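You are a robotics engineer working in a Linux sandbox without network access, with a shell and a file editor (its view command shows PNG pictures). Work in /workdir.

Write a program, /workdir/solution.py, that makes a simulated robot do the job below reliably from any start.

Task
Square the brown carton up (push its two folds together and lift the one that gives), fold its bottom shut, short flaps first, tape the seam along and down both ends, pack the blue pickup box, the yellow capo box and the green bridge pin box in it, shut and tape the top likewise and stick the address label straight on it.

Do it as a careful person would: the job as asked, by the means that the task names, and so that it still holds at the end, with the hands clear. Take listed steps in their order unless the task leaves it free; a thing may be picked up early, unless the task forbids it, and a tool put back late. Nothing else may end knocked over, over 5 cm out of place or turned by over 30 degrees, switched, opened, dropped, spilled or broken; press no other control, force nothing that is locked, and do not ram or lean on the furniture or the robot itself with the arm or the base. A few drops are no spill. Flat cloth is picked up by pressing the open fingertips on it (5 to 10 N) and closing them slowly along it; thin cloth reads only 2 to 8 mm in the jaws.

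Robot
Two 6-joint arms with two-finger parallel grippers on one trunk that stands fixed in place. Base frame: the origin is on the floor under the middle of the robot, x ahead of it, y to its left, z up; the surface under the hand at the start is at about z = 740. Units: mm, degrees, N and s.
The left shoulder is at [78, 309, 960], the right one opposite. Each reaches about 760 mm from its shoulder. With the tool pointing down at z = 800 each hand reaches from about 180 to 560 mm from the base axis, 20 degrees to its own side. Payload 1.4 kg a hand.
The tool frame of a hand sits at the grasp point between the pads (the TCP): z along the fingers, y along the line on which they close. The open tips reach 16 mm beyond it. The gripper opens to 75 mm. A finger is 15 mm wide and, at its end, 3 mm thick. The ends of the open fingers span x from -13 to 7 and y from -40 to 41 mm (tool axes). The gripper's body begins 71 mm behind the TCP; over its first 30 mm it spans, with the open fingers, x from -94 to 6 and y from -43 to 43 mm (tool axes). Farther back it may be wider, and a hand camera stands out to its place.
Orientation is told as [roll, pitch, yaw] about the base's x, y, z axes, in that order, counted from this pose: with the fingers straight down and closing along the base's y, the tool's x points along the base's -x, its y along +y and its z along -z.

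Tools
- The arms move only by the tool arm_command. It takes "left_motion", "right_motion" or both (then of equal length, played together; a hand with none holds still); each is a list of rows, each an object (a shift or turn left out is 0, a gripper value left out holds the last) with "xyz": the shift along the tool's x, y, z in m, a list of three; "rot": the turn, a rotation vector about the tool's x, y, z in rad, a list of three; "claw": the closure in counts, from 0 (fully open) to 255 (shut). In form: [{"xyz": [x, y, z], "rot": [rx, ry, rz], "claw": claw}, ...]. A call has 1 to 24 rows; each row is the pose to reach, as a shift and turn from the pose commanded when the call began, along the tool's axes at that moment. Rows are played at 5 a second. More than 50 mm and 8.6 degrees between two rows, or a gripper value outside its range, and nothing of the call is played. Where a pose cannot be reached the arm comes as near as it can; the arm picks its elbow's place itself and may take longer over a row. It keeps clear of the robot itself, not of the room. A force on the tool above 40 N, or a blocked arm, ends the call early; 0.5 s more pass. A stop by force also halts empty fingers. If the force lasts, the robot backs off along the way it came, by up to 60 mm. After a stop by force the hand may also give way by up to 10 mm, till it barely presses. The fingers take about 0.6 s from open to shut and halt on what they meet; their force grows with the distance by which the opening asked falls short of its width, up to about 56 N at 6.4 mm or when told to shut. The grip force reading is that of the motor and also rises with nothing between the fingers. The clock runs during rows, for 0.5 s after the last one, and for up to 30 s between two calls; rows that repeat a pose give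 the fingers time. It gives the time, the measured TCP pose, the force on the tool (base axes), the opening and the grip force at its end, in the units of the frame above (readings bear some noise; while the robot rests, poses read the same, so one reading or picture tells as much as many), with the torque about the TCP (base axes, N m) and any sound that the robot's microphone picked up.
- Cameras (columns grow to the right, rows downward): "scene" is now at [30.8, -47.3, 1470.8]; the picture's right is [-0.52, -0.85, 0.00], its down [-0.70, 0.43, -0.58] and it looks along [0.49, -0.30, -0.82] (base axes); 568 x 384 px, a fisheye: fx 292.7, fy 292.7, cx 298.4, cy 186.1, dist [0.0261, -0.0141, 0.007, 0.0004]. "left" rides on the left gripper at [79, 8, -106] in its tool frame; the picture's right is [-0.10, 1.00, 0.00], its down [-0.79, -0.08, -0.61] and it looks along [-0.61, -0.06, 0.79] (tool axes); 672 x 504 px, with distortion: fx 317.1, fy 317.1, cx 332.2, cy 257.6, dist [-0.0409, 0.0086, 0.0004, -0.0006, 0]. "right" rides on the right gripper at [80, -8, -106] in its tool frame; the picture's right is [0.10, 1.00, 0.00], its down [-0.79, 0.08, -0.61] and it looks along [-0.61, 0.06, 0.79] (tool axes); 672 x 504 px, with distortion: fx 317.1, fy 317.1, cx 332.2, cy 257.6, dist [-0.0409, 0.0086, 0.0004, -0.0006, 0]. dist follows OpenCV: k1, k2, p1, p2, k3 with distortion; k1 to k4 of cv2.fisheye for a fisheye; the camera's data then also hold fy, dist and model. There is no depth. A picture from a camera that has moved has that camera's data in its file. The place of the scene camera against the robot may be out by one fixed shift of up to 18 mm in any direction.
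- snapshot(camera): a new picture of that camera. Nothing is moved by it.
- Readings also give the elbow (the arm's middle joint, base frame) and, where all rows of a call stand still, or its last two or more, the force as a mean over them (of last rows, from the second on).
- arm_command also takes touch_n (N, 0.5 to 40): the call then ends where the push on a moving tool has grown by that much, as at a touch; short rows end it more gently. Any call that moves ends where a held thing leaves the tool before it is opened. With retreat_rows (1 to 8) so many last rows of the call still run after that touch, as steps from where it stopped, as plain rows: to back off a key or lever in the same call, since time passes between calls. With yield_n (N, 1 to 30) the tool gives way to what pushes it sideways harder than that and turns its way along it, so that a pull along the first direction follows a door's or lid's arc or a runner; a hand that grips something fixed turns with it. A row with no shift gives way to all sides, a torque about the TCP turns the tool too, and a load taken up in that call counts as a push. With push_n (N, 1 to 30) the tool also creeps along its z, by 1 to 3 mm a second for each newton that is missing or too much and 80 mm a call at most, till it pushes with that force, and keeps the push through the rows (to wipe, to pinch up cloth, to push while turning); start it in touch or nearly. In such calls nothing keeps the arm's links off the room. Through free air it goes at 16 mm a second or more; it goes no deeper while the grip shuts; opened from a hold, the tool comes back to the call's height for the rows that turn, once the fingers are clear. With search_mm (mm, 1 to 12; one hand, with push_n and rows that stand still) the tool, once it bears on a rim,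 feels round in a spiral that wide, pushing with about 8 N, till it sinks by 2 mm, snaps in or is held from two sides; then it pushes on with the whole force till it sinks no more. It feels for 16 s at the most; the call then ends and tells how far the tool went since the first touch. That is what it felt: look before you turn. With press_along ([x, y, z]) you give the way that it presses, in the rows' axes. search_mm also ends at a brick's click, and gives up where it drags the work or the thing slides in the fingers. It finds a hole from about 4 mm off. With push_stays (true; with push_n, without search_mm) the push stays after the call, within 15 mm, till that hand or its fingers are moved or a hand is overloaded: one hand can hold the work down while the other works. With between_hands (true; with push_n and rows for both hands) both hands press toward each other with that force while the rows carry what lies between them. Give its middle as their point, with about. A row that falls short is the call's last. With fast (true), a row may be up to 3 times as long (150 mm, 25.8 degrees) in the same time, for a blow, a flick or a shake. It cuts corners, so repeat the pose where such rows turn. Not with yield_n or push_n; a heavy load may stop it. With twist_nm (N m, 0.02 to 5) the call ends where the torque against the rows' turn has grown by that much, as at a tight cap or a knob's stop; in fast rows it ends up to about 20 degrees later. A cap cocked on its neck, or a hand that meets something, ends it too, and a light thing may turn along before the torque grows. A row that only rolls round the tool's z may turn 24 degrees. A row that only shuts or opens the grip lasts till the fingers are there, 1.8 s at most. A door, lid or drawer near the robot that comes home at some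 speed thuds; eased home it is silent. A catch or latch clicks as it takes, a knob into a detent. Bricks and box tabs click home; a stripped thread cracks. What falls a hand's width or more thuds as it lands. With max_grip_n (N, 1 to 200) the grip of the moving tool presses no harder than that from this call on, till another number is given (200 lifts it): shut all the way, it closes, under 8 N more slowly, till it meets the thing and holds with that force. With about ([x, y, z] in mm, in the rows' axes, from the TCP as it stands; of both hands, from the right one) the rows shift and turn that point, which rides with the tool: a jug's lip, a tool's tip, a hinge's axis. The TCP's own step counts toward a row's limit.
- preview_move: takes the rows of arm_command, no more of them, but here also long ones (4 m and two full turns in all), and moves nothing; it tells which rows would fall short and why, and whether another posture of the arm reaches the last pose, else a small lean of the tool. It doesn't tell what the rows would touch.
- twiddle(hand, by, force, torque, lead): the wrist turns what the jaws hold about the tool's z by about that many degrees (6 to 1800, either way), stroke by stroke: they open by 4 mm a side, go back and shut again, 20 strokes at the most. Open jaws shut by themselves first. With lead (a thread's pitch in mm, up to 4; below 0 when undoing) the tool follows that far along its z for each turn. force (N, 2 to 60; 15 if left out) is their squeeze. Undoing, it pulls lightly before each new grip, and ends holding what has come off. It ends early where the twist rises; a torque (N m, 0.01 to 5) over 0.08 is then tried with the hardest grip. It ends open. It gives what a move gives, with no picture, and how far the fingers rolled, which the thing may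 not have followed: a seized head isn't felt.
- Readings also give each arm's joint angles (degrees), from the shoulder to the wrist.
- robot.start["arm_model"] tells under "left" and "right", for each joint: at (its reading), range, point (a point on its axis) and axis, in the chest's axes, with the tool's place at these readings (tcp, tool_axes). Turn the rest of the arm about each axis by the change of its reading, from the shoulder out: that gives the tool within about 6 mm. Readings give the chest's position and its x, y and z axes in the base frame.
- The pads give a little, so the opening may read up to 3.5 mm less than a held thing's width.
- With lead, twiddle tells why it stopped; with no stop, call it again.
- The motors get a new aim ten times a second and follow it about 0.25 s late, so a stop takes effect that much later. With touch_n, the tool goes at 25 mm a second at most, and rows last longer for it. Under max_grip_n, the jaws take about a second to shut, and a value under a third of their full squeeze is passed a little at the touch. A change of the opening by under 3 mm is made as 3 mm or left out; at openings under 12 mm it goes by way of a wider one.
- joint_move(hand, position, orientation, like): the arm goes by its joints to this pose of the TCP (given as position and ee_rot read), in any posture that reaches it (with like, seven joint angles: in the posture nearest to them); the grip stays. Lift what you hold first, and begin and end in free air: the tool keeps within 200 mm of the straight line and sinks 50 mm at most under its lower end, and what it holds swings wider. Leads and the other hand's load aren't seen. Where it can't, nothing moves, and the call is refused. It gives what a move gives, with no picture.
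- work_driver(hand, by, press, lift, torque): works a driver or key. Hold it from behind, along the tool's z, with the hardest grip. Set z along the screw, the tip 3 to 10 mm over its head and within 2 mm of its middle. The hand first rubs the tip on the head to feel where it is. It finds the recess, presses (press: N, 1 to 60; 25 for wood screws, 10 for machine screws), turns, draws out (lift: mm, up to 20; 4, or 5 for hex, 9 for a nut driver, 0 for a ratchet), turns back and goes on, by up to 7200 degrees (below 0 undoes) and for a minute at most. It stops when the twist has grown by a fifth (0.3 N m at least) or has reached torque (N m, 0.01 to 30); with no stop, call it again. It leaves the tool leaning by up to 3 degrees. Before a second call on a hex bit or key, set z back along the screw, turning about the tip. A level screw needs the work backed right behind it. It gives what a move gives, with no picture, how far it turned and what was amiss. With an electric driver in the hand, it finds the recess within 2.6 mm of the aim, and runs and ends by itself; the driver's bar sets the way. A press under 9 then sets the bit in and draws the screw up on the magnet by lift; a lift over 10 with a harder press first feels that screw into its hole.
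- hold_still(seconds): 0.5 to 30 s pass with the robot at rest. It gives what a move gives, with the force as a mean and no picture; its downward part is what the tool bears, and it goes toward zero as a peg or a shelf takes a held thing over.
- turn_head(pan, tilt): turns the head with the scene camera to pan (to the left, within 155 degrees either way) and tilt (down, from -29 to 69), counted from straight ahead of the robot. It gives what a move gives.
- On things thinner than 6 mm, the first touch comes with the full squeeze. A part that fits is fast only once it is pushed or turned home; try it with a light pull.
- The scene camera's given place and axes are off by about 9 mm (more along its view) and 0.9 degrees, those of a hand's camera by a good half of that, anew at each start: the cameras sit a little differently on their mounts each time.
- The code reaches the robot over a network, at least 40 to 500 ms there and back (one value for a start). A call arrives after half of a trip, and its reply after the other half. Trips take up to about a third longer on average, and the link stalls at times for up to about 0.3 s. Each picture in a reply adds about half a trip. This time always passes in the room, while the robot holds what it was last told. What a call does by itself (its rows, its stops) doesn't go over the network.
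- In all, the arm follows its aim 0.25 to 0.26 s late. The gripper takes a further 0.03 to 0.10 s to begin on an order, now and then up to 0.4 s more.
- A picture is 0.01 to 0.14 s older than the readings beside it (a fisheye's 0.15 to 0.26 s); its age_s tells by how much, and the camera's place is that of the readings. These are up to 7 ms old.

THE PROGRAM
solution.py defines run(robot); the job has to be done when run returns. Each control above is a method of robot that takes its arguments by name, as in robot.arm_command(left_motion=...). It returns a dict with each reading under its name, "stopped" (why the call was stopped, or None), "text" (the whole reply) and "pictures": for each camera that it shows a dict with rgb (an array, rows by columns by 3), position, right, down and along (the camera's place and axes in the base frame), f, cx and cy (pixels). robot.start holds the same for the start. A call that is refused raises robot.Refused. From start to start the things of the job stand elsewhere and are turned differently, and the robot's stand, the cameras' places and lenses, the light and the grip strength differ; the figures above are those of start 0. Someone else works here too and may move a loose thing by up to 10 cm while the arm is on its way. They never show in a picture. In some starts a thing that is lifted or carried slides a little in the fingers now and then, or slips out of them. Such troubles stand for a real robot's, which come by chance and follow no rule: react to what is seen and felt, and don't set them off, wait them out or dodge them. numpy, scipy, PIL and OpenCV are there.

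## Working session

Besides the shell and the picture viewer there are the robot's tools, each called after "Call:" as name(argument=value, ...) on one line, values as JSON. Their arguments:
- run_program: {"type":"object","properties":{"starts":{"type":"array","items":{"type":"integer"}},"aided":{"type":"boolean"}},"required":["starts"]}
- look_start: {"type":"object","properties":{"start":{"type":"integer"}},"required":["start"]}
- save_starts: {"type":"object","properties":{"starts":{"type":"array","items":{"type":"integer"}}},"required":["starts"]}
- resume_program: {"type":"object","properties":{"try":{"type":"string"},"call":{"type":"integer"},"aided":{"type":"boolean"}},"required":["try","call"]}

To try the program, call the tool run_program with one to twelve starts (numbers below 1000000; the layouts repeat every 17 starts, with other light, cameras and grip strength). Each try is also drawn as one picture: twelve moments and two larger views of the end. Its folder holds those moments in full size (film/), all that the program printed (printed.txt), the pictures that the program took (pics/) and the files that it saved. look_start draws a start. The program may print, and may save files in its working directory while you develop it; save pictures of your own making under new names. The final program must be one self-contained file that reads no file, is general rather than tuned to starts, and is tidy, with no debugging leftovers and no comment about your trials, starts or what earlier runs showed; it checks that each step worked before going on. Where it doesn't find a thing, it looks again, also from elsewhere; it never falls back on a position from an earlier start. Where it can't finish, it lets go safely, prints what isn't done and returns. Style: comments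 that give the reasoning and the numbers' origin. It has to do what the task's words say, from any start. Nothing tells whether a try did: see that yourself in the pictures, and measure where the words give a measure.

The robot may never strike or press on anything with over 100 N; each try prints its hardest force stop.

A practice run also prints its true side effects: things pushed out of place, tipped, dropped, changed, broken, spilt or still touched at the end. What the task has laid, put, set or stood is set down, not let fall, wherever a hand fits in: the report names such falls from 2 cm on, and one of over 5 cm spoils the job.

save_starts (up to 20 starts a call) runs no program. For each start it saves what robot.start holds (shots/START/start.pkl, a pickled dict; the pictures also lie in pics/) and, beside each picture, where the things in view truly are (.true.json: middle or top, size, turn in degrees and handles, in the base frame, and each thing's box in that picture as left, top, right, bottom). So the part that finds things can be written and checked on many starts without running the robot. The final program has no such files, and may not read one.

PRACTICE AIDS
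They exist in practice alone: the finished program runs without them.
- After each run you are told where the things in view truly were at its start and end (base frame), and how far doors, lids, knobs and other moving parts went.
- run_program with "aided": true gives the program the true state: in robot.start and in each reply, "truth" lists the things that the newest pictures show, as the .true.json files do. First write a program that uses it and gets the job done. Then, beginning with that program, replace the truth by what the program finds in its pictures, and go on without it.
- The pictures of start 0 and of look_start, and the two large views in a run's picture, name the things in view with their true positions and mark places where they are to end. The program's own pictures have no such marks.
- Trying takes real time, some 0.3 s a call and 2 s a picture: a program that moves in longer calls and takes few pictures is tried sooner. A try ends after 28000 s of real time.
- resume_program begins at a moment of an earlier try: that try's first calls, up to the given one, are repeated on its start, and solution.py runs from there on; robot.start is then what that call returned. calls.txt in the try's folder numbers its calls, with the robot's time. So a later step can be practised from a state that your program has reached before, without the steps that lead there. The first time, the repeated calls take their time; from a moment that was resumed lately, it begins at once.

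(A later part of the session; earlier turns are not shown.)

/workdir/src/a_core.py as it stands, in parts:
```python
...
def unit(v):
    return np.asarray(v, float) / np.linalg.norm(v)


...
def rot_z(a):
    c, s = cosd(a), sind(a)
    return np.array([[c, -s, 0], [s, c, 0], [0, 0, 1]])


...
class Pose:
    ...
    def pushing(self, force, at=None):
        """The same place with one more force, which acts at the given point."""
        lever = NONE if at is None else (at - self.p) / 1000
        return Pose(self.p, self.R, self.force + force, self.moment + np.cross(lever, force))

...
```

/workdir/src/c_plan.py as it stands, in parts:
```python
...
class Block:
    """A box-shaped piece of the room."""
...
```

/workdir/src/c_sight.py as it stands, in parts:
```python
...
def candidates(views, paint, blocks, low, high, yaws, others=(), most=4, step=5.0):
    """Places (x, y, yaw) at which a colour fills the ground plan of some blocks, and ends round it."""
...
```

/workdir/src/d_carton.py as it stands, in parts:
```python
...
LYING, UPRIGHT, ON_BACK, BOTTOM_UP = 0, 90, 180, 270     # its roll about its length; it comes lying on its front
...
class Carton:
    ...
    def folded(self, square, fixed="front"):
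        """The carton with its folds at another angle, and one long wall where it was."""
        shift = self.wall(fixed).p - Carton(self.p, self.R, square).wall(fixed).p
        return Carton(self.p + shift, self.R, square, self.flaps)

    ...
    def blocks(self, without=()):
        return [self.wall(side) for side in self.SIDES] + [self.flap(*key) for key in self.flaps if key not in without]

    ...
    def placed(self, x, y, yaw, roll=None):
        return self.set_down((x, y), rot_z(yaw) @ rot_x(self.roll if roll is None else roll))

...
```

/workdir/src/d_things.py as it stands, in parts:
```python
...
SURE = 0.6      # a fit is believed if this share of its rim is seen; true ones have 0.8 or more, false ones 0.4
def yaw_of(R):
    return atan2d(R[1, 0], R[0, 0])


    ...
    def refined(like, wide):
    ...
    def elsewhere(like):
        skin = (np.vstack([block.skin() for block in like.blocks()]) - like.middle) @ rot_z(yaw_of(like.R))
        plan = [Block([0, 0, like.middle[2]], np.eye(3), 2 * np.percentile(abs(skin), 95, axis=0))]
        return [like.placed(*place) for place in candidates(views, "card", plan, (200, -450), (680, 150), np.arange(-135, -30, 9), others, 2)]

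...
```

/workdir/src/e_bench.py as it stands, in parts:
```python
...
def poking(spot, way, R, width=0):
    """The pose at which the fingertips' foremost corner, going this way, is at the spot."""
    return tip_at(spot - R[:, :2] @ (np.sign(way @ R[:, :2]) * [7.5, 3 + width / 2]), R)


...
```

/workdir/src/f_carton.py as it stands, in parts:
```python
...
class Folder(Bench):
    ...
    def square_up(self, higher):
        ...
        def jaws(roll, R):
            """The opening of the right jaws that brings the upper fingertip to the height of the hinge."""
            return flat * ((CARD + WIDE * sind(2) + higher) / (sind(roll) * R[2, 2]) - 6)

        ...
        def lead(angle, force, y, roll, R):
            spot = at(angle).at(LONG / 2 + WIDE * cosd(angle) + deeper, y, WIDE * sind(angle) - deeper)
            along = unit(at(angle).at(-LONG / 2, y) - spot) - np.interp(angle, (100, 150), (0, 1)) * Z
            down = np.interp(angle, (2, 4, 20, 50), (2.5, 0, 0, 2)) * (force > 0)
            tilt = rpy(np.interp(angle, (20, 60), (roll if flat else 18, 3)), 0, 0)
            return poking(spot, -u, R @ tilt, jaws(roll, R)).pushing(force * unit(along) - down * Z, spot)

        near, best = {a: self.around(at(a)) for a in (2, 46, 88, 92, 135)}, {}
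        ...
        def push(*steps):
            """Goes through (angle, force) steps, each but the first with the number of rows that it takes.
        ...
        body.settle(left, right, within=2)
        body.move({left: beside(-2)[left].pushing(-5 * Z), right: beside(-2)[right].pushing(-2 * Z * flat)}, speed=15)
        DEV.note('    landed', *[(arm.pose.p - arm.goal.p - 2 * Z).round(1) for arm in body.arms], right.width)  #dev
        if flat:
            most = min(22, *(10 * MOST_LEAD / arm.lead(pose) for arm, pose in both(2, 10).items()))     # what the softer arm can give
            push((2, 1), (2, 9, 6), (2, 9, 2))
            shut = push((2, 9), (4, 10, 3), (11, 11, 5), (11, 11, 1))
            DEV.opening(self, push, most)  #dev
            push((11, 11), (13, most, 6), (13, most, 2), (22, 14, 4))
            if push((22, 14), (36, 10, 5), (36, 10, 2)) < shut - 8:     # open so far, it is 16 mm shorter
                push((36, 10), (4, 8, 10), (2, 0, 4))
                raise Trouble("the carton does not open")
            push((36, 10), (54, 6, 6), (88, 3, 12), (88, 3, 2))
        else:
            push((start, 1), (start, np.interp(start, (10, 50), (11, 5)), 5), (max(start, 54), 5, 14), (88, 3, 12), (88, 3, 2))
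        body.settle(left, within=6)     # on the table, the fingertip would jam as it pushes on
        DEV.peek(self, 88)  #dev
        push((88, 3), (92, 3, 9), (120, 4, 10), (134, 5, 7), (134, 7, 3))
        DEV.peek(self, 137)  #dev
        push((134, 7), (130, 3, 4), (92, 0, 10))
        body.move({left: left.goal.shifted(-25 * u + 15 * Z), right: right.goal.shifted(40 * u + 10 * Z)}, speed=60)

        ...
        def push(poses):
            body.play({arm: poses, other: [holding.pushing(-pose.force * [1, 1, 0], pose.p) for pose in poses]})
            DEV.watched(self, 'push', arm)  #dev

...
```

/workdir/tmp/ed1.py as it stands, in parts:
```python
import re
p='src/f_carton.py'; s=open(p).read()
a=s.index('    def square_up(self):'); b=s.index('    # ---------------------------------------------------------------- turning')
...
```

Call:
run_program(starts=[8,10,11,7], aided=true)

```text
start 8: the program ran to its end; ended at 225 s after 101 calls; force stops 0; side effects: none; picture: runs/094_start8/film.png
truly, at the start (base frame, mm): brown carton middle [323.0, -242.0, 742.0], turned -78.0 degrees; blue pickup box middle [277.0, -5.0, 758.0], turned -31.0 degrees; brown carton inside top [279.0, -251.0, 818.0], turned -78.0 degrees; yellow capo box middle [439.0, 60.0, 754.0], turned 36.0 degrees; green bridge pin box middle [404.0, -56.0, 753.0], turned -5.0 degrees; address label middle [569.0, 25.0, 815.0], turned -92.0 degrees; new potentiometer middle [313.0, 317.0, 758.0], turned -90.0 degrees; brown carton left bottom flap middle [232.0, -225.0, 748.0], turned to 0.0 degrees (shut 90.0, open 0.0); brown carton front bottom flap middle [236.0, -260.0, 742.0], turned to 0.0 degrees (shut 90.0, open 0.0); chrome dome knob middle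 [260.0, 310.0, 749.0], turned -90.0 degrees; brown carton left wall middle [316.0, -208.0, 748.0], turned to 2.0 degrees (shut 90.0, open 0.0); bare single coil middle [372.0, 295.0, 749.0], turned -90.0 degrees; knurled brass nut middle [206.0, 300.0, 756.0], turned -90.0 degrees; new potentiometer middle [313.0, 249.0, 758.0], turned -90.0 degrees; brown carton back bottom flap middle [266.0, -407.0, 751.0], turned to 0.0 degrees (shut 90.0, open 0.0); brown carton back wall middle [353.0, -389.0, 751.0], turned to 178.0 degrees (shut 90.0, open 0.0)
truly, at the end (base frame, mm): brown carton middle [335.0, -331.0, 742.0], turned -81.0 degrees; blue pickup box middle [277.0, -5.0, 758.0], turned -31.0 degrees; yellow capo box middle [439.0, 60.0, 754.0], turned 36.0 degrees; green bridge pin box middle [404.0, -56.0, 753.0], turned -5.0 degrees; address label middle [569.0, 25.0, 815.0], turned -92.0 degrees; brown carton back bottom flap middle [248.0, -350.0, 895.0], turned to 0.0 degrees (shut 90.0, open 0.0); brown carton back wall middle [336.0, -337.0, 895.0], turned to 92.3 degrees (shut 90.0, open 0.0); brown carton back top flap middle [424.0, -323.0, 895.0], turned to 0.0 degrees (shut 90.0, open 0.0); brown carton right bottom flap middle [269.0, -457.0, 818.0], turned to -0.0 degrees (shut 90.0, open 0.0); brown carton left bottom flap middle [235.0, -236.0, 819.0], turned to 0.0 degrees (shut 90.0, open 0.0); brown carton left wall middle [319.0, -223.0, 819.0], turned to 87.7 degrees (shut 90.0, open 0.0); brown carton right top flap middle [437.0, -431.0, 818.0], turned to -0.0 degrees (shut 90.0, open 0.0); brown carton left top flap middle [402.0, -210.0, 819.0], turned to 0.0 degrees (shut 90.0, open 0.0); brown carton front bottom flap middle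 [247.0, -345.0, 742.0], turned to 0.0 degrees (shut 90.0, open 0.0); brown carton front top flap middle [423.0, -317.0, 742.0], turned to 0.1 degrees (shut 90.0, open 0.0); new potentiometer middle [313.0, 181.0, 758.0], turned -90.0 degrees
truly, parts that move: brown carton left bottom flap turns from 90 (shut) to 0 (open) degrees: 0 at the start, 0 to 0 on the way, 0 at the end; brown carton front bottom flap turns from 90 (shut) to 0 (open) degrees: 0 at the start, 0 to 0 on the way, 0 at the end; brown carton left wall turns from 90 (shut) to 0 (open) degrees: 2 at the start, 2 to 135 on the way, 87.7 at the end; brown carton back bottom flap turns from 90 (shut) to 0 (open) degrees: 0 at the start, 0 to 0 on the way, 0 at the end; brown carton back wall turns from 90 (shut) to 0 (open) degrees: 178 at the start, 45 to 178 on the way, 92.3 at the end; brown carton left top flap turns from 90 (shut) to 0 (open) degrees: 0 at the start, 0 to 0 on the way, 0 at the end; brown carton front top flap turns from 90 (shut) to 0 (open) degrees: 0 at the start, 0 to 0.1 on the way, 0.1 at the end; brown carton back top flap turns from 90 (shut) to 0 (open) degrees: 0 at the start, 0 to 0 on the way, 0 at the end

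start 10: the program ran to its end; ended at 263 s after 115 calls; force stops 0; side effects: none; picture: runs/094_start10/film.png
truly, at the start (base frame, mm): brown carton middle [533.0, -158.0, 742.0], turned -113.0 degrees; blue pickup box middle [406.0, 75.0, 758.0], turned -62.0 degrees; brown carton inside top [492.0, -140.0, 818.0], turned -113.0 degrees; yellow capo box middle [536.0, 53.0, 754.0], turned 124.0 degrees; green bridge pin box middle [639.0, 43.0, 753.0], turned 71.0 degrees; address label middle [728.0, 29.0, 815.0], turned -95.0 degrees; brown carton back bottom flap middle [393.0, -261.0, 751.0], turned to 0.0 degrees (shut 90.0, open 0.0); knurled brass nut middle [406.0, 300.0, 756.0], turned -90.0 degrees; brown carton back wall middle [475.0, -296.0, 751.0], turned to 178.0 degrees (shut 90.0, open 0.0); brown carton front bottom flap middle [451.0, -123.0, 742.0], turned to 0.0 degrees (shut 90.0, open 0.0); chrome dome knob middle [460.0, 310.0, 749.0], turned -90.0 degrees; knurled brass nut middle [406.0, 250.0, 756.0], turned -90.0 degrees; brown carton left bottom flap middle [469.0, -92.0, 748.0], turned to 0.0 degrees (shut 90.0, open 0.0); nut rail middle [406.0, 250.0, 747.0], turned -90.0 degrees; new potentiometer middle [513.0, 317.0, 758.0], turned -90.0 degrees; chrome dome knob middle [460.0, 250.0, 749.0], turned -90.0 degrees
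truly, at the end (base frame, mm): brown carton middle [489.0, -258.0, 742.0], turned -118.0 degrees; blue pickup box middle [406.0, 75.0, 758.0], turned -62.0 degrees; brown carton inside top [449.0, -237.0, 818.0], turned -118.0 degrees; yellow capo box middle [536.0, 53.0, 754.0], turned 124.0 degrees; green bridge pin box middle [639.0, 43.0, 753.0], turned 71.0 degrees; address label middle [728.0, 29.0, 815.0], turned -95.0 degrees; brown carton back bottom flap middle [409.0, -218.0, 896.0], turned to -1.2 degrees (shut 90.0, open 0.0); brown carton right bottom flap middle [361.0, -318.0, 818.0], turned to -0.0 degrees (shut 90.0, open 0.0); brown carton back wall middle [488.0, -259.0, 895.0], turned to 90.8 degrees (shut 90.0, open 0.0); brown carton right wall middle [436.0, -357.0, 819.0], turned to 89.2 degrees (shut 90.0, open 0.0); brown carton right top flap middle [511.0, -397.0, 818.0], turned to -0.0 degrees (shut 90.0, open 0.0); brown carton back top flap middle [566.0, -301.0, 895.0], turned to 0.0 degrees (shut 90.0, open 0.0); knurled brass nut middle [406.0, 200.0, 756.0], turned -90.0 degrees; brown carton front bottom flap middle [410.0, -216.0, 742.0], turned to 0.1 degrees (shut 90.0, open 0.0); knurled brass nut middle [406.0, 250.0, 756.0], turned -90.0 degrees; brown carton left bottom flap middle [465.0, -121.0, 819.0], turned to 1.3 degrees (shut 90.0, open 0.0)
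truly, parts that move: brown carton back bottom flap turns from 90 (shut) to 0 (open) degrees: 0 at the start, -4.3 to 0 on the way, -1.2 at the end; brown carton back wall turns from 90 (shut) to 0 (open) degrees: 178 at the start, 45 to 178 on the way, 90.8 at the end; brown carton front bottom flap turns from 90 (shut) to 0 (open) degrees: 0 at the start, 0 to 0.1 on the way, 0.1 at the end; brown carton left bottom flap turns from 90 (shut) to 0 (open) degrees: 0 at the start, 0 to 8.1 on the way, 1.3 at the end; brown carton left wall turns from 90 (shut) to 0 (open) degrees: 2 at the start, 2 to 135 on the way, 89.2 at the end; brown carton right bottom flap turns from 90 (shut) to 0 (open) degrees: -0 at the start, -0 to -0 on the way, -0 at the end; brown carton back top flap turns from 90 (shut) to 0 (open) degrees: 0 at the start, 0 to 0 on the way, 0 at the end; brown carton right wall turns from 90 (shut) to 0 (open) degrees: 2 at the start, 2 to 135 on the way, 89.2 at the end

start 11: the program ran to its end; ended at 211 s after 99 calls; force stops 0; side effects: none; picture: runs/094_start11/film.png
truly, at the start (base frame, mm): brown carton middle [386.0, -157.0, 742.0], turned -86.0 degrees; blue pickup box middle [261.0, 81.0, 758.0], turned 111.0 degrees; brown carton inside top [342.0, -160.0, 818.0], turned -86.0 degrees; yellow capo box middle [411.0, 72.0, 754.0], turned 136.0 degrees; green bridge pin box middle [453.0, 190.0, 753.0], turned 128.0 degrees; address label middle [584.0, 97.0, 815.0], turned -85.0 degrees; knurled brass nut middle [256.0, 400.0, 756.0], turned -90.0 degrees; chrome dome knob middle [310.0, 410.0, 749.0], turned -90.0 degrees; knurled brass nut middle [256.0, 350.0, 756.0], turned -90.0 degrees;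 new potentiometer middle [363.0, 417.0, 758.0], turned -90.0 degrees; chrome dome knob middle [310.0, 350.0, 749.0], turned -90.0 degrees; nut rail middle [256.0, 350.0, 747.0], turned -90.0 degrees; brown carton left bottom flap middle [299.0, -128.0, 748.0], turned to 0.0 degrees (shut 90.0, open 0.0); brown carton front bottom flap middle [298.0, -163.0, 742.0], turned to 0.0 degrees (shut 90.0, open 0.0); new potentiometer middle [363.0, 349.0, 758.0], turned -90.0 degrees; knurled brass nut middle [256.0, 300.0, 756.0], turned -90.0 degrees
truly, at the end (base frame, mm): blue pickup box middle [261.0, 81.0, 758.0], turned 111.0 degrees; yellow capo box middle [411.0, 72.0, 754.0], turned 136.0 degrees; green bridge pin box middle [453.0, 190.0, 753.0], turned 128.0 degrees; address label middle [584.0, 97.0, 815.0], turned -85.0 degrees; brown carton back bottom flap middle [303.0, -258.0, 895.0], turned to 0.0 degrees (shut 90.0, open 0.0); brown carton back wall middle [391.0, -257.0, 895.0], turned to 92.4 degrees (shut 90.0, open 0.0); brown carton right bottom flap middle [308.0, -367.0, 818.0], turned to -0.0 degrees (shut 90.0, open 0.0); brown carton right wall middle [393.0, -366.0, 819.0], turned to 87.6 degrees (shut 90.0, open 0.0); brown carton back top flap middle [480.0, -256.0, 895.0], turned to 0.0 degrees (shut 90.0, open 0.0); brown carton right top flap middle [478.0, -365.0, 818.0], turned to -0.0 degrees (shut 90.0, open 0.0); brown carton left bottom flap middle [305.0, -143.0, 819.0], turned to 0.0 degrees (shut 90.0, open 0.0); brown carton front bottom flap middle [302.0, -252.0, 742.0], turned to 0.0 degrees (shut 90.0, open 0.0); brown carton left wall middle [390.0, -142.0, 819.0], turned to 87.6 degrees (shut 90.0, open 0.0); red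 tape gun middle [336.0, -555.0, 769.0], turned 9.0 degrees; brown carton left top flap middle [475.0, -141.0, 819.0], turned to 0.0 degrees (shut 90.0, open 0.0); knurled brass nut middle [256.0, 300.0, 756.0], turned -90.0 degrees
truly, parts that move: brown carton left bottom flap turns from 90 (shut) to 0 (open) degrees: 0 at the start, 0 to 0 on the way, 0 at the end; brown carton front bottom flap turns from 90 (shut) to 0 (open) degrees: 0 at the start, 0 to 0 on the way, 0 at the end; brown carton back bottom flap turns from 90 (shut) to 0 (open) degrees: 0 at the start, 0 to 0 on the way, 0 at the end; brown carton left wall turns from 90 (shut) to 0 (open) degrees: 2 at the start, 2 to 135 on the way, 87.6 at the end; brown carton left top flap turns from 90 (shut) to 0 (open) degrees: 0 at the start, 0 to 0 on the way, 0 at the end; brown carton front top flap turns from 90 (shut) to 0 (open) degrees: 0 at the start, 0 to 0 on the way, 0 at the end; brown carton back wall turns from 90 (shut) to 0 (open) degrees: 178 at the start, 45 to 178 on the way, 92.4 at the end; brown carton back top flap turns from 90 (shut) to 0 (open) degrees: 0 at the start, 0 to 0 on the way, 0 at the end

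start 7: the program ran to its end; ended at 219 s after 103 calls; force stops 0; side effects: none; picture: runs/094_start7/film.png
truly, at the start (base frame, mm): brown carton middle [533.0, -175.0, 742.0], turned -90.0 degrees; blue pickup box middle [392.0, 131.0, 758.0], turned -91.0 degrees; brown carton inside top [488.0, -175.0, 818.0], turned -90.0 degrees; yellow capo box middle [533.0, 129.0, 754.0], turned 176.0 degrees; green bridge pin box middle [631.0, 43.0, 753.0], turned 80.0 degrees; address label middle [728.0, 50.0, 815.0], turned -90.0 degrees; brown carton left bottom flap middle [448.0, -140.0, 748.0], turned to 0.0 degrees (shut 90.0, open 0.0); brown carton front bottom flap middle [444.0, -175.0, 742.0], turned to 0.0 degrees (shut 90.0, open 0.0); knurled brass nut middle [406.0, 250.0, 756.0], turned -90.0 degrees; chrome dome knob middle [460.0, 240.0, 749.0], turned -90.0 degrees; knurled brass nut middle [406.0, 300.0, 756.0], turned -90.0 degrees; brown carton back bottom flap middle [444.0, -325.0, 751.0], turned to 0.0 degrees (shut 90.0, open 0.0); nut rail middle [406.0, 300.0, 747.0], turned -90.0 degrees; brown carton left wall middle [533.0, -140.0, 748.0], turned to 2.0 degrees (shut 90.0, open 0.0); new potentiometer middle [513.0, 231.0, 758.0], turned -90.0 degrees; chrome dome knob middle [460.0, 300.0, 749.0], turned -90.0 degrees
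truly, at the end (base frame, mm): brown carton middle [531.0, -274.0, 742.0], turned -94.0 degrees; blue pickup box middle [392.0, 131.0, 758.0], turned -91.0 degrees; brown carton inside top [487.0, -271.0, 818.0], turned -94.0 degrees; yellow capo box middle [533.0, 129.0, 754.0], turned 176.0 degrees; green bridge pin box middle [631.0, 43.0, 753.0], turned 80.0 degrees; address label middle [728.0, 50.0, 815.0], turned -90.0 degrees; brown carton back bottom flap middle [442.0, -274.0, 895.0], turned to 0.0 degrees (shut 90.0, open 0.0); brown carton right bottom flap middle [439.0, -383.0, 818.0], turned to -0.0 degrees (shut 90.0, open 0.0); brown carton back wall middle [531.0, -279.0, 895.0], turned to 92.2 degrees (shut 90.0, open 0.0); brown carton right wall middle [524.0, -388.0, 819.0], turned to 87.8 degrees (shut 90.0, open 0.0); brown carton left bottom flap middle [453.0, -159.0, 819.0], turned to 0.0 degrees (shut 90.0, open 0.0); brown carton front bottom flap middle [443.0, -268.0, 742.0], turned to 0.0 degrees (shut 90.0, open 0.0); knurled brass nut middle [406.0, 250.0, 756.0], turned -90.0 degrees; brown carton back top flap middle [620.0, -285.0, 895.0], turned to 0.0 degrees (shut 90.0, open 0.0); knurled brass nut middle [406.0, 300.0, 756.0], turned -90.0 degrees; chrome dome knob middle [460.0, 240.0, 749.0], turned -90.0 degrees
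truly, parts that move: brown carton left bottom flap turns from 90 (shut) to 0 (open) degrees: 0 at the start, 0 to 0 on the way, 0 at the end; brown carton front bottom flap turns from 90 (shut) to 0 (open) degrees: 0 at the start, 0 to 0 on the way, 0 at the end; brown carton back bottom flap turns from 90 (shut) to 0 (open) degrees: 0 at the start, 0 to 0 on the way, 0 at the end; brown carton left wall turns from 90 (shut) to 0 (open) degrees: 2 at the start, 2 to 135 on the way, 87.8 at the end; brown carton left top flap turns from 90 (shut) to 0 (open) degrees: 0 at the start, 0 to 0 on the way, 0 at the end; brown carton right bottom flap turns from 90 (shut) to 0 (open) degrees: -0 at the start, -0 to -0 on the way, -0 at the end; brown carton front top flap turns from 90 (shut) to 0 (open) degrees: 0 at the start, 0 to 0 on the way, 0 at the end; brown carton back wall turns from 90 (shut) to 0 (open) degrees: 178 at the start, 45 to 178 on the way, 92.2 at the end
```

```bash
cd /workdir; for s in 8 10 11 7; do echo "--- $s"; sed -n '/square the carton up #1/,$p' runs/094_start$s/log.txt | grep -E "==|landed|ahead|peek|TROUBLE|STOP" | cut -c1-120 | head -24; done
```

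```text
--- 8
== 63 square the carton up #1 (134 s)
    landed [ 0.6  2.4 -0.4] [ 1.8 -3.2 -1. ] 14.9
    (2, 9, 2) ahead 9.7 [0 3 1] [-4 12 -1] 14.5
    (11, 11, 1) ahead 9.7 [0 2 1] [-4 11 -2] 13.9
      peek 86 11 [2.0] [3 -13 -9] [-2 9 -2]
    (11, 11, 3) ahead 9.7 [0 2 1] [-4 11 -2] 13.9
    (22, 14, 4) ahead 13.0 [0 2 2] [-4 14 -1] 13.9
    (36, 10, 2) ahead 9.6 [0 2 1] [-3 12 -2] 14.2
    (88, 3, 2) ahead 2.2 [0 1 -6] [-1 3 -2] 14.9
      peek 91 88 [90.6] [0 -1 1] [-1 2 -3]
    (134, 7, 3) ahead -7.5 [-2 5 -17] [-3 -3 5] 14.5
      peek 94 137 [135.0] [0 -3 4] [2 3 -14]
    (92, 0, 10) ahead 1.0 [-3 0 -9] [-2 1 0] 14.9
== 101 stand the carton up #1 (172 s)
--- 10
== 71 square the carton up #1 (139 s)
    landed [-2.4  3.  -1.8] [0.9 0.2 2.1] 7.1
    (2, 9, 2) ahead 13.7 [-4 2 -1] [1 14 3] 7.1
    (11, 11, 1) ahead 13.9 [-5 1 0] [-6 16 -2] 6.9
      peek 94 11 [2.0] [-3 -10 -7] [3 6 1]
    (11, 14, 2) ahead 16.4 [-7 0 0] [-8 18 0] 6.9
      peek 96 14 [5.900000000000006] [-5 -12 -6] [5 8 1]
    (11, 11, 3) ahead 15.0 [-5 0 -1] [-7 17 0] 6.9
    (22, 14, 4) ahead 16.2 [-5 -3 -1] [-4 14 0] 6.9
    (36, 10, 2) ahead 10.7 [-4 -2 -1] [-1 8 -3] 6.9
    (88, 3, 2) ahead 4.8 [-7 -2 -12] [2 -1 0] 7.4
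      peek 105 88 [92.7] [-1 -3 -1] [1 2 -3]
    (134, 7, 3) ahead -6.2 [-8 3 -9] [-1 -7 9] 7.1
      peek 108 137 [135.0] [-3 -6 0] [2 5 -13]
    (92, 0, 10) ahead -0.1 [3 4 -4] [-4 7 -1] 7.6
== 115 stand the carton up #1 (184 s)
--- 11
== 63 square the carton up #1 (127 s)
    landed [-2.   1.1 -0.8] [-3.5  2.5 -1.4] 14.8
    (2, 9, 2) ahead 7.8 [-4 3 1] [-7 10 -2] 14.4
    (11, 11, 1) ahead 8.1 [-2 1 1] [-6 8 -2] 14.0
      peek 82 11 [2.6] [3 -14 -10] [0 10 -1]
    (11, 14, 2) ahead 11.6 [-2 -1 2] [-7 11 -2] 13.6
      peek 84 14 [11.0] [3 -16 -9] [0 12 -1]
    (11, 11, 3) ahead 9.7 [-2 0 1] [-5 9 -2] 14.0
    (22, 14, 4) ahead 11.5 [-1 -2 2] [-5 9 -1] 14.0
    (36, 10, 2) ahead 8.2 [-1 -1 1] [-3 7 -3] 14.0
    (88, 3, 2) ahead 3.1 [-2 -1 -4] [-1 2 -1] 14.8
      peek 89 88 [91.7] [0 -2 0] [0 2 -3]
    (134, 7, 3) ahead -10.7 [-5 1 -10] [-5 -10 7] 14.4
      peek 92 137 [135.0] [1 -6 1] [3 5 -15]
    (92, 0, 10) ahead 3.5 [-2 -1 -6] [-3 2 -1] 14.8
== 99 stand the carton up #1 (162 s)
--- 7
== 66 square the carton up #1 (138 s)
    landed [-1.2  1.2 -0. ] [-3.2  1.4 -1.4] 14.8
    (2, 9, 2) ahead 11.5 [-3 3 2] [-5 15 -1] 14.5
    (11, 11, 1) ahead 12.3 [-2 1 2] [-5 13 -5] 14.0
      peek 84 11 [2.3] [1 -12 -9] [0 9 0]
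    (11, 14, 2) ahead 15.6 [-2 0 2] [-7 15 -5] 13.8
      peek 86 14 [9.3] [1 -15 -8] [0 12 -1]
    (11, 11, 3) ahead 13.1 [-2 0 2] [-7 14 -5] 14.0
    (22, 14, 4) ahead 15.0 [-2 -1 2] [-7 14 -4] 14.0
    (36, 10, 2) ahead 11.9 [-1 0 1] [-3 12 -2] 14.2
    (88, 3, 2) ahead -0.2 [-7 2 -18] [1 2 -2] 14.8
      peek 93 88 [91.4] [0 -3 0] [-1 2 -3]
    (134, 7, 3) ahead -5.3 [-8 -4 -1] [-4 -9 9] 14.2
      peek 96 137 [135.0] [1 -6 1] [2 4 -12]
    (92, 0, 10) ahead 4.0 [-2 -3 3] [-3 1 -2] 14.8
== 103 stand the carton up #1 (180 s)
```

```bash
cd /workdir; python3 - <<'E'
p='src/f_carton.py'; s=open(p).read()
s=s.replace('''            return poking(spot, -u, R @ tilt, jaws(roll, R)).pushing(force * unit(along) - down * Z, spot)
''','''            spot = spot - force * u     # between them, the links give a millimetre for each newton
            return poking(spot, -u, R @ tilt, jaws(roll, R)).pushing(force * unit(along) - down * Z, spot)
''')
s=s.replace("push((11, 11), (13, most, 6), (13, most, 2), (22, 14, 4))","push((11, 11), (13, most, 6), (14, most, 4), (22, 14, 4))")
s=s.replace("(120, 4, 10), (134, 5, 7), (134, 7, 3))","(120, 4, 10), (133, 4, 7), (133, 5, 3))").replace("push((134, 7), (130, 3, 4)","push((133, 5), (129, 3, 4)")
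open(p,'w').write(s)
E
cat src/d_things.py src/c_sight.py
```

```text
# ------------------------------------------------------------ finding the things
# Each finder returns what it found, or None. near is where the thing was last; without it, or if the
# thing is no longer there, the whole of the area is searched.

BOXES = {"blue pickup box": (100, 52, 36), "yellow capo box": (95, 48, 28), "green bridge pin box": (70, 42, 26)}
LABEL, LABEL_HEIGHT = (76, 114, 0.2), 75.0
AREA = ((170, -750), (760, 350))    # what the arms reach of the table
SURE = 0.6      # a fit is believed if this share of its rim is seen; true ones have 0.8 or more, false ones 0.4


def yaw_of(R):
    return atan2d(R[1, 0], R[0, 0])


def find_box(views, name, others, near=None, floor=TABLE):
    """A box standing on any of its faces, with x along its length and z up."""
    paint, size = name.split()[0], BOXES[name]

    def place(sides, starts, rise=2.0):
        def model(x):
            return [Block([x[0], x[1], floor + sides[2] / 2 + x[3]], rot_z(x[2]), sides)]
        x, share = best_fit(model, ([*start, 0] for start in starts), [7, 7, 14, rise], views, [paint], others, 7)
        DEV.note('box', name, sides, x, round(share, 2))  #dev
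        return share, model(x)[0] if share else None

    best = place(2 * near.half, [[*near.p[:2], yaw_of(near.R)]]) if near else (0, None)
    for i, j, k in ((0, 1, 2), (0, 2, 1), (1, 2, 0)):
        if best[0] < 0.75:
            sides = (size[i], size[j], size[k])
            plan = [Block([0, 0, floor + sides[2] / 2], np.eye(3), sides)]
            starts = candidates(views, paint, plan, *AREA, np.arange(0, 180, 12), others, 3)
            best = max(best, place(sides, starts), key=lambda found: found[0])
    return best[1] if best[0] > SURE else None


def loose_flaps(carton, taped):
    """The flaps that are neither taped down nor under the carton."""
    return [key for key in carton.flaps if key[1] not in taped and carton.flap(*key).p[2] > TABLE + 45]


def fit_carton(views, like, taped, others, wide):
    """The carton near the one given, up to about wide mm and half as many degrees off; and its share."""
    flaps = loose_flaps(like, taped)

    def carton(x):
        bent = Carton(like.p, like.R, x[4], {**like.flaps, **dict(zip(flaps, x[5:]))})
        return bent.set_down(x[:2], rot_z(x[2]) @ rot_x(like.roll), x[3])

    shear = 0.2 if like.square < 8 else 1.0 if taped else 0.6 * wide
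    x, share = fit(lambda x: carton(x).blocks(), [*like.middle[:2], yaw_of(like.R), 0, like.square, *map(like.flaps.get, flaps)],
                   [wide, wide, wide / 2.5, 1.5, shear] + [4] * len(flaps), views, ["card"], others, 12)
    return carton(x), share


def flap_angle(views, carton, key, others):
    """The angle of a flap at which the carton's edges show best; where little shows, it stays as expected."""
    def merit(angle):
        blocks, total = carton.bent({key: angle}).blocks(), -min(abs(angle - carton.flaps[key]) / 4, 10)
        for outline in (Outline(view, blocks, others, 12) for view in views):
            if len(outline.block):
                seen = outline.edges(["card"], 2, 1)[1][:, 0]
                # An edge within the carton may fail to show, where both its sides are lit alike. Its rim can't.
                total += np.where(outline.rim, np.interp(seen, (0.05, 0.3), (-2.5, 1)), np.interp(seen, (0.08, 0.3), (-1, 1))).sum()
        return total
    return max(np.arange(-12.0, 101, 4), key=merit)


def find_carton(views, likes, taped, others, anywhere=False):
    """The carton, in one of the states that are expected, else shifted or rolled over."""
    def refined(like, wide):
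        carton, share = fit_carton(views, like, taped, others, wide)
        if share > 0.3:
            for key in loose_flaps(carton, taped):
                if key[1] == carton.upper_end and carton.roll in (UPRIGHT, BOTTOM_UP):
                    carton = carton.bent({key: flap_angle(views, carton, key, others)})
            carton, share = fit_carton(views, carton, taped, others, 5)
        DEV.note('carton', round(share, 2), carton.middle, carton.roll)  #dev
        return carton, share

    def elsewhere(like):
        skin = (np.vstack([block.skin() for block in like.blocks()]) - like.middle) @ rot_z(yaw_of(like.R))
        plan = [Block([0, 0, like.middle[2]], np.eye(3), 2 * np.percentile(abs(skin), 95, axis=0))]
        return [like.placed(*place) for place in candidates(views, "card", plan, (200, -450), (680, 150), np.arange(-135, -30, 9), others, 2)]

    def guesses():
        yield from () if anywhere else likes
        for like in likes:
            yield from elsewhere(like)
        last = likes[-1]
        if last.roll == LYING and not taped:
            yield from (guess for square in (2, 30, 55, 80) for guess in elsewhere(last.folded(square)))
        if last.square > 50:
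            yield from (guess for roll in (90, 180, 270) for guess in elsewhere(last.placed(0, 0, -90, last.roll + roll)))

    best = (None, 0.0)
    for guess in guesses():
        best = max(best, refined(guess, 10), key=lambda found: found[1])
        if best[1] > 0.8:
            break
    return best[0] if best[1] > SURE else None


def gun_marks(gun):
    """What the fits know of the gun: the top of its roll, hub, knob and roller, and the handle."""
    def at(x, y, z):
        return gun.p + gun.R @ [x, y, z]
    return [Disc(at(*ROLL[:2], 24), gun.R, 53), Disc(at(*ROLL[:2], 24.5), gun.R, 37), Disc(at(*ROLL[:2], 28.5), gun.R, 13.8),
            Disc(at(1, 0, 24.5), gun.R, ROLLER), Block(at(-228, 33, 0), gun.R, [130, 21, 29])]


GUN_PAINTS = ["card", "red", "red", "dark", "red"]


def find_gun(views, others, near=None):
    """The gun lying on its plate."""
    def lying(x):
        return Pose(np.array([x[0], x[1], TABLE + 28 + x[3]]) - rot_z(x[2]) @ ROLL, rot_z(x[2]))

    def starts():
        if near:
            yield [*(near.p + near.R @ ROLL)[:2], yaw_of(near.R), 0]
        red = [Block([0, 0, TABLE + 45], np.eye(3), [62, 62, 1]), Block([-126, -27, 0], np.eye(3), [130, 24, 1])]
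        for start in candidates(views, "red", red, *AREA, np.arange(-180, 180, 8), others, 3):
            yield [*start, 0]

    x, share = best_fit(lambda x: gun_marks(lying(x)), starts(), [7, 7, 4, 2], views, GUN_PAINTS, others, 7, 0.7)
    DEV.note('gun', x, round(share, 2))  #dev
    return lying(x) if share > SURE else None


def find_label(views, others, near=None):
    """The label on its feeder, with y pointing away from its free end."""
    def model(x):
        return [Block([x[0], x[1], TABLE + LABEL_HEIGHT + x[3]], rot_z(x[2]), LABEL)]

    def starts():
        if near:
            yield [*near.p[:2], yaw_of(near.R), 0]
        for start in candidates(views, "white", model([0, 0, 0, 0]), (420, -150), AREA[1], np.arange(-150, -29, 8), others, 3):
            yield [*start, 0]

    x, share = best_fit(model, starts(), [6, 6, 5, 2], views, ["white"], others, 7)
    DEV.note('label', x, round(share, 2))  #dev
    return model(x)[0] if share > SURE + 0.1 else None


def feeder_under(label):
    return Block(label.at(y=27, z=-LABEL_HEIGHT / 2), label.R, [120, 118, LABEL_HEIGHT])


def find_leaflet(spots, views):
    """The leaflet behind the carton. Its plane, leaning back by 27 degrees, holds most of the raised spots."""
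    spots = spots[(spots[:, 2] > TABLE + 20) & (spots[:, 0] > 400) & (spots[:, 1] < 250) & (spots[:, 1] > -650)]
    best = (0, None, None)
    for yaw in np.arange(-120, -60, 1.0):
        depth = spots @ rot_z(yaw) @ rot_x(-27)[:, 1]
        on = abs(depth - depth[:, None]) < 4
        best = max(best, (on.sum(1).max(), yaw, spots[on[on.sum(1).argmax()]]), key=lambda found: found[0])
    _, yaw, on = best
    across, depth = np.median(on @ rot_z(yaw) @ rot_x(-27), 0)[:2]

    def model(x):
        R = rot_z(yaw) @ rot_x(-27)
        middle = R @ [across + x[0], depth + x[1], (TABLE + 133 - depth * R[2, 1]) / R[2, 2]]
        return [Block(middle, rot_z(x[2]) @ R, [420, 2, 297])]

    x, share = best_fit(model, ([shift, 0, 0] for shift in (40, 80, 0, 120)), [20, 3, 2], views, ["white"], step=25, ample=0.6)
    DEV.note('leaflet', x, round(share, 2))  #dev
    return model(x)[0]


def find_station(views, others):
    """x of the table's front edge and y of the station's left border, from the blue mat beyond that border."""
    blue, cells = from_above(views, "blue mat", TABLE, (130, -50), (620, 500), others)
    along = np.median(blue[cells[:, 0, 0] > 400], 0)
    j = 5 + np.argmax([np.minimum(along[j:j + 5], 0.6).mean() - along[:j].max() - along[j - 5:j].mean() for j in range(5, len(along) - 5)])
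    strip = blue[:, j + 1:j + 5].mean(1)
    i = np.argmax(np.convolve(strip, np.ones(6) / 6, "valid") > 0.4)
    return cells[i, 0, 0] - 12, cells[0, j, 1] - 10


# ------------------------------------------------------- fitting models to pictures

class Disc(Block):
    """A round face; what it hides is taken to be a square within it."""
    ROUND = 1.5     # its radius over half of that square's side

    def __init__(self, centre, R, radius):
        super().__init__(centre, R, [2 * radius / self.ROUND] * 2 + [0.2])


def contour(block, eye, step):
    """Points of a block's outline as seen from the eye (in its half sizes), and the line's direction there."""
    if isinstance(block, Disc):
        angles = np.linspace(0, 360, int(10 * block.half[0] / step) + 4)[1:]
        return (block.ROUND * np.column_stack([cosd(angles), sind(angles), 0 * angles]),
                np.column_stack([-sind(angles), cosd(angles), 0 * angles]))
    eye, points, ways = (eye - block.p) @ block.R, [np.zeros((0, 3))], [np.zeros((0, 3))]
    for i, j, k in ((0, 1, 2), (1, 2, 0), (2, 0, 1)):
        n = int(2 * block.half[i] / step)
        for a, b in itertools.product((-1, 1), repeat=2) if n else ():
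            if (a * eye[j] > block.half[j]) != (b * eye[k] > block.half[k]):     # just one of its faces shows
                line = np.zeros((n, 3))
                line[:, i], line[:, j], line[:, k] = (2 * np.arange(n) + 1) / n - 1, a, b
                points.append(line)
                ways.append(np.eye(3)[[i] * n])
    return np.vstack(points), np.vstack(ways)


class Outline:
    """The points on the edges of some blocks that a view shows; rim marks those against the background."""

    def __init__(self, view, blocks, others, step, only=None):
        chosen = range(len(blocks)) if only is None else [only]
        found = [contour(blocks[k], view.p, step) for k in chosen]
        self.view, self.block = view, np.repeat(chosen, [len(local) for local, _ in found])
        self.local, way = (np.vstack(part) for part in zip(*found))
        points = self.points(blocks)
        keep = view.sees(points, [*blocks, *others])
        self.block, self.local, way, points = self.block[keep], self.local[keep], way[keep], points[keep]
        p, R, _ = (part[self.block] for part in stacked(blocks))
        out = np.cross(np.einsum("nij,nj->ni", R, way), points - view.p)
        out *= (np.sign((out * (points - p)).sum(1)) / np.linalg.norm(out, axis=1))[:, None]
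        self.rim = np.isinf(reach_into(view.p, points + 2.5 * out, blocks))
        self.pixels = view.pixels(points)
        along = view.pixels(points + np.einsum("nij,nj->ni", R, way)) - self.pixels
        normal = along[:, ::-1] * [1, -1] / np.linalg.norm(along, axis=1, keepdims=True)
        self.normal = normal * np.sign((normal * (view.pixels(points + out) - self.pixels)).sum(1, keepdims=True))

    def points(self, blocks):
        p, R, half = (part[self.block] for part in stacked(blocks))
        return p + np.einsum("nij,nj->ni", R, half * self.local)

    def shifts(self, blocks):
        """By how many pixels the edges move outward if the blocks are placed so."""
        return ((self.view.pixels(self.points(blocks)) - self.pixels) * self.normal).sum(1)

    def edges(self, paints, reach, most=5):
        """The likeliest edges across each point: how far out they are (pixels), and their merit (0 to 1)."""
        across = np.arange(-reach - 4, reach + 5)
        line = self.pixels[:, None] + across[:, None] * self.normal[:, None]
        colour = sum(sample(self.view.rgb.astype(np.float32), line + k * self.normal[:, None, ::-1] * [1, -1])
                     for k in (-1.5, 0, 1.5)) / 3
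        slope = np.linalg.norm(colour[:, 2:] - colour[:, :-2], axis=2) / 2
        slope, before, after = slope[:, 3:-3], slope[:, 2:-4], slope[:, 4:-2]
        level = colour.mean(2)
        contrast = (slope / (10 + (level[:, 2:-6] + level[:, 6:-2]) / 2)) ** 2
        paint = np.choose(self.block[:, None] % len(paints), [sample(self.view.paint(name), line) for name in paints])
        inside, outside = np.maximum(paint[:, :-8], paint[:, 2:-6]), np.minimum(paint[:, 6:-2], paint[:, 8:])
        fits = np.where(self.rim[:, None], 0.2 * inside + 0.8 * np.maximum(inside - outside, 0), 0.5 * inside) + 0.05
        # Grain and the flutes' stripes make slopes of 2 % a pixel; a true edge has 5 % or more.
        merit = (slope >= before) * (slope > after) * fits * contrast / (contrast + 0.05 ** 2)
        merit *= sample(self.view.clear, line[:, 4:-4]) == 255
        where = across[4:-4] + (after - before) / (2 * np.maximum(2 * slope - before - after, 1e-6))
        best = np.argsort(-merit, axis=1)[:, :most]
        return np.take_along_axis(np.clip(where, -reach, reach), best, 1), np.take_along_axis(merit, best, 1)


STRAY = 0.04    # the merit of "no edge here": weaker edges count for little


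def fit(model, x, spread, views, paints, others=(), step=9.0):
    """The parameters at which a model's blocks agree best with the edges in the views.

    spread is how far they may be from x. Also returns the share of its rim that is then seen, from 0 to 1.
    """
    x, spread, n = np.array(x, float), np.array(spread, float), len(x)
    first, chance = x, np.random.default_rng(0)
    for share, starts in ((1, 24), (0.25, 6), (0.05, 1)):
        blocks = model(x)
        outlines = [o for o in (Outline(view, blocks, others, step) for view in views) if len(o.block) > 3]
        if not outlines:
            return x, 0.0
        trials = [model(x + 0.01 * change) for change in np.diag(spread)]
        rates, found = [], []
        for k, outline in enumerate(outlines):
            # Each picture may be out by a shift of its own: a hand's camera by 0.15 degrees and 0.7 mm.
            far = np.linalg.norm(outline.points(blocks) - outline.view.p, axis=1, keepdims=True)
            rate = np.zeros((len(outline.block), n + 2 * len(outlines)))
            rate[:, :n] = np.column_stack([outline.shifts(trial) for trial in trials]) / 0.01
            rate[:, n + 2 * k:n + 2 * k + 2] = outline.normal * (np.hypot(0.8, 220 / far) if outline.view.arm else 0.5)
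            rates.append(rate)
            wide = np.percentile(np.linalg.norm(rate[:, :n], axis=1), 80)
            found.append(outline.edges(paints, int(min(4 + 2 * share * wide, 60))))
        rate, (where, merit) = np.vstack(rates), (np.vstack(part) for part in zip(*found))
        prior = np.r_[(first - x) / spread, np.zeros(2 * len(outlines))]
        moves = np.zeros((starts, len(prior)))
        moves[1:, :n] = chance.normal(0, 0.9 * share, (starts - 1, n))
        loose = share * np.linalg.norm(rate[:, :n], axis=1)
        for part in (0.5, 0.35, 0.25, 0.17, 0.12, 0.08, 0.05, 0.03, 0.01, 0, 0):   # expectation maximisation, ever stricter
            blur = (part * loose) ** 2 + 0.8 ** 2
            miss = where - (moves @ rate.T)[..., None]
            belief = merit * np.exp(-miss ** 2 / (2 * blur[:, None]))
            total = STRAY + belief.sum(2)
            weight = 0.2 / (blur * total)       # neighbouring points err alike, so five count as one
            normal = (rate.T * (weight * belief.sum(2))[:, None]) @ rate + np.eye(len(prior))
            moves = np.linalg.solve(normal, ((weight * (belief * where).sum(2)) @ rate + prior)[..., None])[..., 0]
        best = np.argmax(0.2 * np.log(total).sum(1) - ((moves - prior) ** 2).sum(1) / 2)
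        x = x + spread * moves[best, :n]
    rim = np.concatenate([outline.rim for outline in outlines])
    DEV.fitted = outlines, moves[best, n:].reshape(-1, 2), total[best] > 0.2, np.sqrt(np.diag(np.linalg.inv(normal[best])))[:n] * spread  #dev
    return x, (total[best][rim] > 0.2).sum() / (rim.sum() + 4)


def from_above(views, paint, height, low, high, others=(), step=5.0):
    """A map of a colour on a level plane, as the mean of the views; and the places of its cells."""
    cells = np.stack(np.meshgrid(*map(np.arange, low, high, (step, step)), [height], indexing="ij"), -1)[:, :, 0]
    seen = [view.sees(cells, others) for view in views]
    found = sum(sees * sample(view.paint(paint), view.pixels(cells)) for view, sees in zip(views, seen))
    return (found / np.maximum(sum(seen), 1)).astype(np.float32), cells


def candidates(views, paint, blocks, low, high, yaws, others=(), most=4, step=5.0):
    """Places (x, y, yaw) at which a colour fills the ground plan of some blocks, and ends round it."""
    reach = int(max(np.linalg.norm(block.p[:2]) + np.linalg.norm(block.half[:2]) for block in blocks) / step) + 6
    # Seen at a slant, a thing smears over any one plane; only its plan is covered both high up and low down.
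    (upper, cells), (lower, _) = (from_above(views, paint, blocks[0].p[2] + up * blocks[0].half[2], np.subtract(low, step * reach),
                                             np.add(high, step * reach), others, step) for up in (0.8, -0.8))
    plan = np.minimum(upper, lower)
    grid, scores = np.stack(np.mgrid[-reach:reach + 1, -reach:reach + 1, :1], -1)[:, :, 0] * step, []
    for yaw in yaws:
        inside = np.any([(abs((grid @ rot_z(yaw) - block.p * [1, 1, 0]) @ block.R) <= block.half).all(2) for block in blocks], 0)
        ring = cv2.dilate(inside.astype(np.uint8), np.ones((9, 9), np.uint8)) - inside
        scores.append(cv2.matchTemplate(plan, (inside / inside.sum() - ring / ring.sum()).astype(np.float32), cv2.TM_CCORR))
    scores, places = np.array(scores), []
    for _ in range(most):
        k, i, j = np.unravel_index(scores.argmax(), scores.shape)
        if scores[k, i, j] > 0.12:
            places.append([*cells[i + reach, j + reach, :2], yaws[k]])
        scores[max(k - 1, 0):k + 2, max(i - 4, 0):i + 5, max(j - 4, 0):j + 5] = -1
    return places


def best_fit(model, starts, spread, views, paints, others=(), step=9.0, ample=0.8):
    """The best of the fits from several starts, which are tried until one is ample."""
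    best = (None, 0.0)
    for start in starts:
        found = fit(model, start, spread, views, paints, others, step)
        if 0.25 < found[1] <= ample:        # partly on the thing; from there, the rest may be in reach
            found = max(found, fit(model, found[0], spread, views, paints, others, step), key=lambda found: found[1])
        best = max(best, found, key=lambda found: found[1])
        if best[1] > ample:
            break
    return best
```

```bash
cd /workdir; export OMP_NUM_THREADS=1 OPENBLAS_NUM_THREADS=1; python3 - <<'E'
p='src/d_things.py'; s=open(p).read()
a=s.index('    def elsewhere(like):'); b=s.index('def gun_marks')
s=s[:a]+'''    def elsewhere(like):
        skin = (np.vstack([block.skin() for block in like.blocks()]) - like.middle * [1, 1, 0]) @ rot_z(yaw_of(like.R))
        low, high = np.percentile(skin, (5, 92), axis=0)
        plan = [Block((low + high) / 2, np.eye(3), high - low)]
        return [like.placed(*place) for place in candidates(views, "card", plan, (200, -450), (680, 150), np.arange(-135, -30, 9), others, 2)]

    def guesses():
        """Cartons to start from, how far off each may be, and by how much its share must be better to count."""
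        if not anywhere:
            yield from ((like, 10, 0) for like in likes)
        yield from ((guess, 10, 0) for like in likes for guess in elsewhere(like))
        yield from ((like, 25, 0) for like in likes)
        last = likes[-1]
        if last.roll == LYING and not taped:
            yield from ((guess, 10, 0.05) for square in (2, 30, 55, 80) for guess in elsewhere(last.folded(square)))
        if last.square > 50:
            yield from ((guess, 10, 0.15) for roll in (90, 180, 270) for guess in elsewhere(last.placed(0, 0, -90, last.roll + roll)))

    best, merit = None, 0.0
    for guess, wide, doubt in guesses():
        if merit > 0.8 - doubt:
            break
        carton, share = refined(guess, wide)
        if share > SURE and share - doubt > merit:
            best, merit = carton, share - doubt
    return best


'''+s[b:]
open(p,'w').write(s)
E
grep -nE "^carton|watch|==|TROUBLE|tape|roll " runs/092_start4/log.txt | tail -50 | cut -c1-170
```

```text
358:carton 0.21 [ 440.  -221.4  821.7] 0
364:   406 watch [437 -222 792] y-48 r90 sq93 FB90 FT-3 RB90 RT9 BB90 BT59 LB90 LT-11 | err [7 -11 -74] [121 -133 0] sq5 TRUE RT1 LT9
365:== 406 turn the bottom up #1 (616 s)
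368:406 TROUBLE no way to turn the carton
373:carton 0.62 [ 427.6 -211.6  790.6] 90
374:carton 0.61 [ 433.2 -221.2  792.8] 90
375:carton 0.25 [ 458.1 -216.7  794. ] 90
376:carton 0.26 [ 450.4 -194.9  817.2] 180
377:carton 0.17 [ 441.3 -218.6  818.7] 180
378:carton 0.14 [ 397.  -213.1  867.6] 270
379:carton 0.26 [ 396.5 -174.8  866.7] 270
380:carton 0.17 [ 464.4 -216.3  822.5] 0
381:carton 0.19 [ 458.  -197.   824.2] 0
387:   418 watch [428 -212 791] y-48 r90 sq92 FB90 RB90 BB90 BT59 LB90 | err [-1 0 -76] [121 -133 0] sq5 TRUE LT9
388:== 418 turn the bottom up #2 (637 s)
391:418 TROUBLE no way to turn the carton
396:carton 0.61 [ 428.5 -212.1  791.3] 90
397:carton 0.59 [ 433.8 -219.4  791.8] 90
398:carton 0.27 [ 449.  -215.7  790.8] 90
399:carton 0.23 [ 465.4 -204.8  818.6] 180
400:carton 0.28 [ 448.4 -219.8  819.1] 180
401:carton 0.15 [ 390.  -215.6  866.2] 270
402:carton 0.27 [ 399.1 -176.6  866.6] 270
403:carton 0.16 [ 444.4 -193.8  820.8] 0
404:carton 0.15 [ 443.6 -219.2  823.5] 0
410:   430 watch [428 -212 791] y-48 r90 sq91 FB90 RB90 BB90 BT59 LB90 | err [-1 -1 -75] [121 -133 0] sq4 TRUE LT9
411:== 430 turn the bottom up #3 (658 s)
414:430 TROUBLE no way to turn the carton
419:carton 0.62 [ 428.9 -213.6  791.4] 90
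420:carton 0.59 [ 433.3 -219.4  791. ] 90
421:carton 0.55 [ 435.6 -221.7  791.7] 90
422:carton 0.22 [ 465.  -206.2  820. ] 180
423:carton 0.26 [ 448.6 -218.3  819.4] 180
424:carton 0.15 [ 393.8 -216.6  866.1] 270
425:carton 0.27 [ 399.5 -177.2  866.1] 270
426:carton 0.16 [ 457.5 -207.6  822.3] 0
427:carton 0.16 [ 442.1 -221.9  821.4] 0
433:   442 watch [429 -214 791] y-48 r90 sq91 FB90 FT-3 RB90 BB90 BT59 LB90 LT-3 | err [0 -2 -75] [121 -133 0] sq4 TRUE LT9
434:== 442 turn the bottom up #4 (681 s)
437:442 TROUBLE no way to turn the carton
442:carton 0.63 [ 428.8 -213.4  791.5] 90
443:carton 0.64 [ 428.7 -213.5  791.8] 90
444:carton 0.45 [ 437.  -215.2  792.1] 90
445:carton 0.23 [ 464.9 -205.   819. ] 180
446:carton 0.26 [ 449.6 -217.   819.7] 180
447:carton 0.14 [ 385.9 -202.8  866.5] 270
448:carton 0.24 [ 400.4 -177.4  864.7] 270
449:carton 0.15 [ 458.8 -208.7  822.9] 0
450:carton 0.16 [ 442.  -220.   823.1] 0
456:   454 watch [429 -214 792] y-48 r90 sq92 FB90 FT-3 RB90 BB90 LB90 | err [0 -2 -74] [121 -133 0] sq4 TRUE LT9
```

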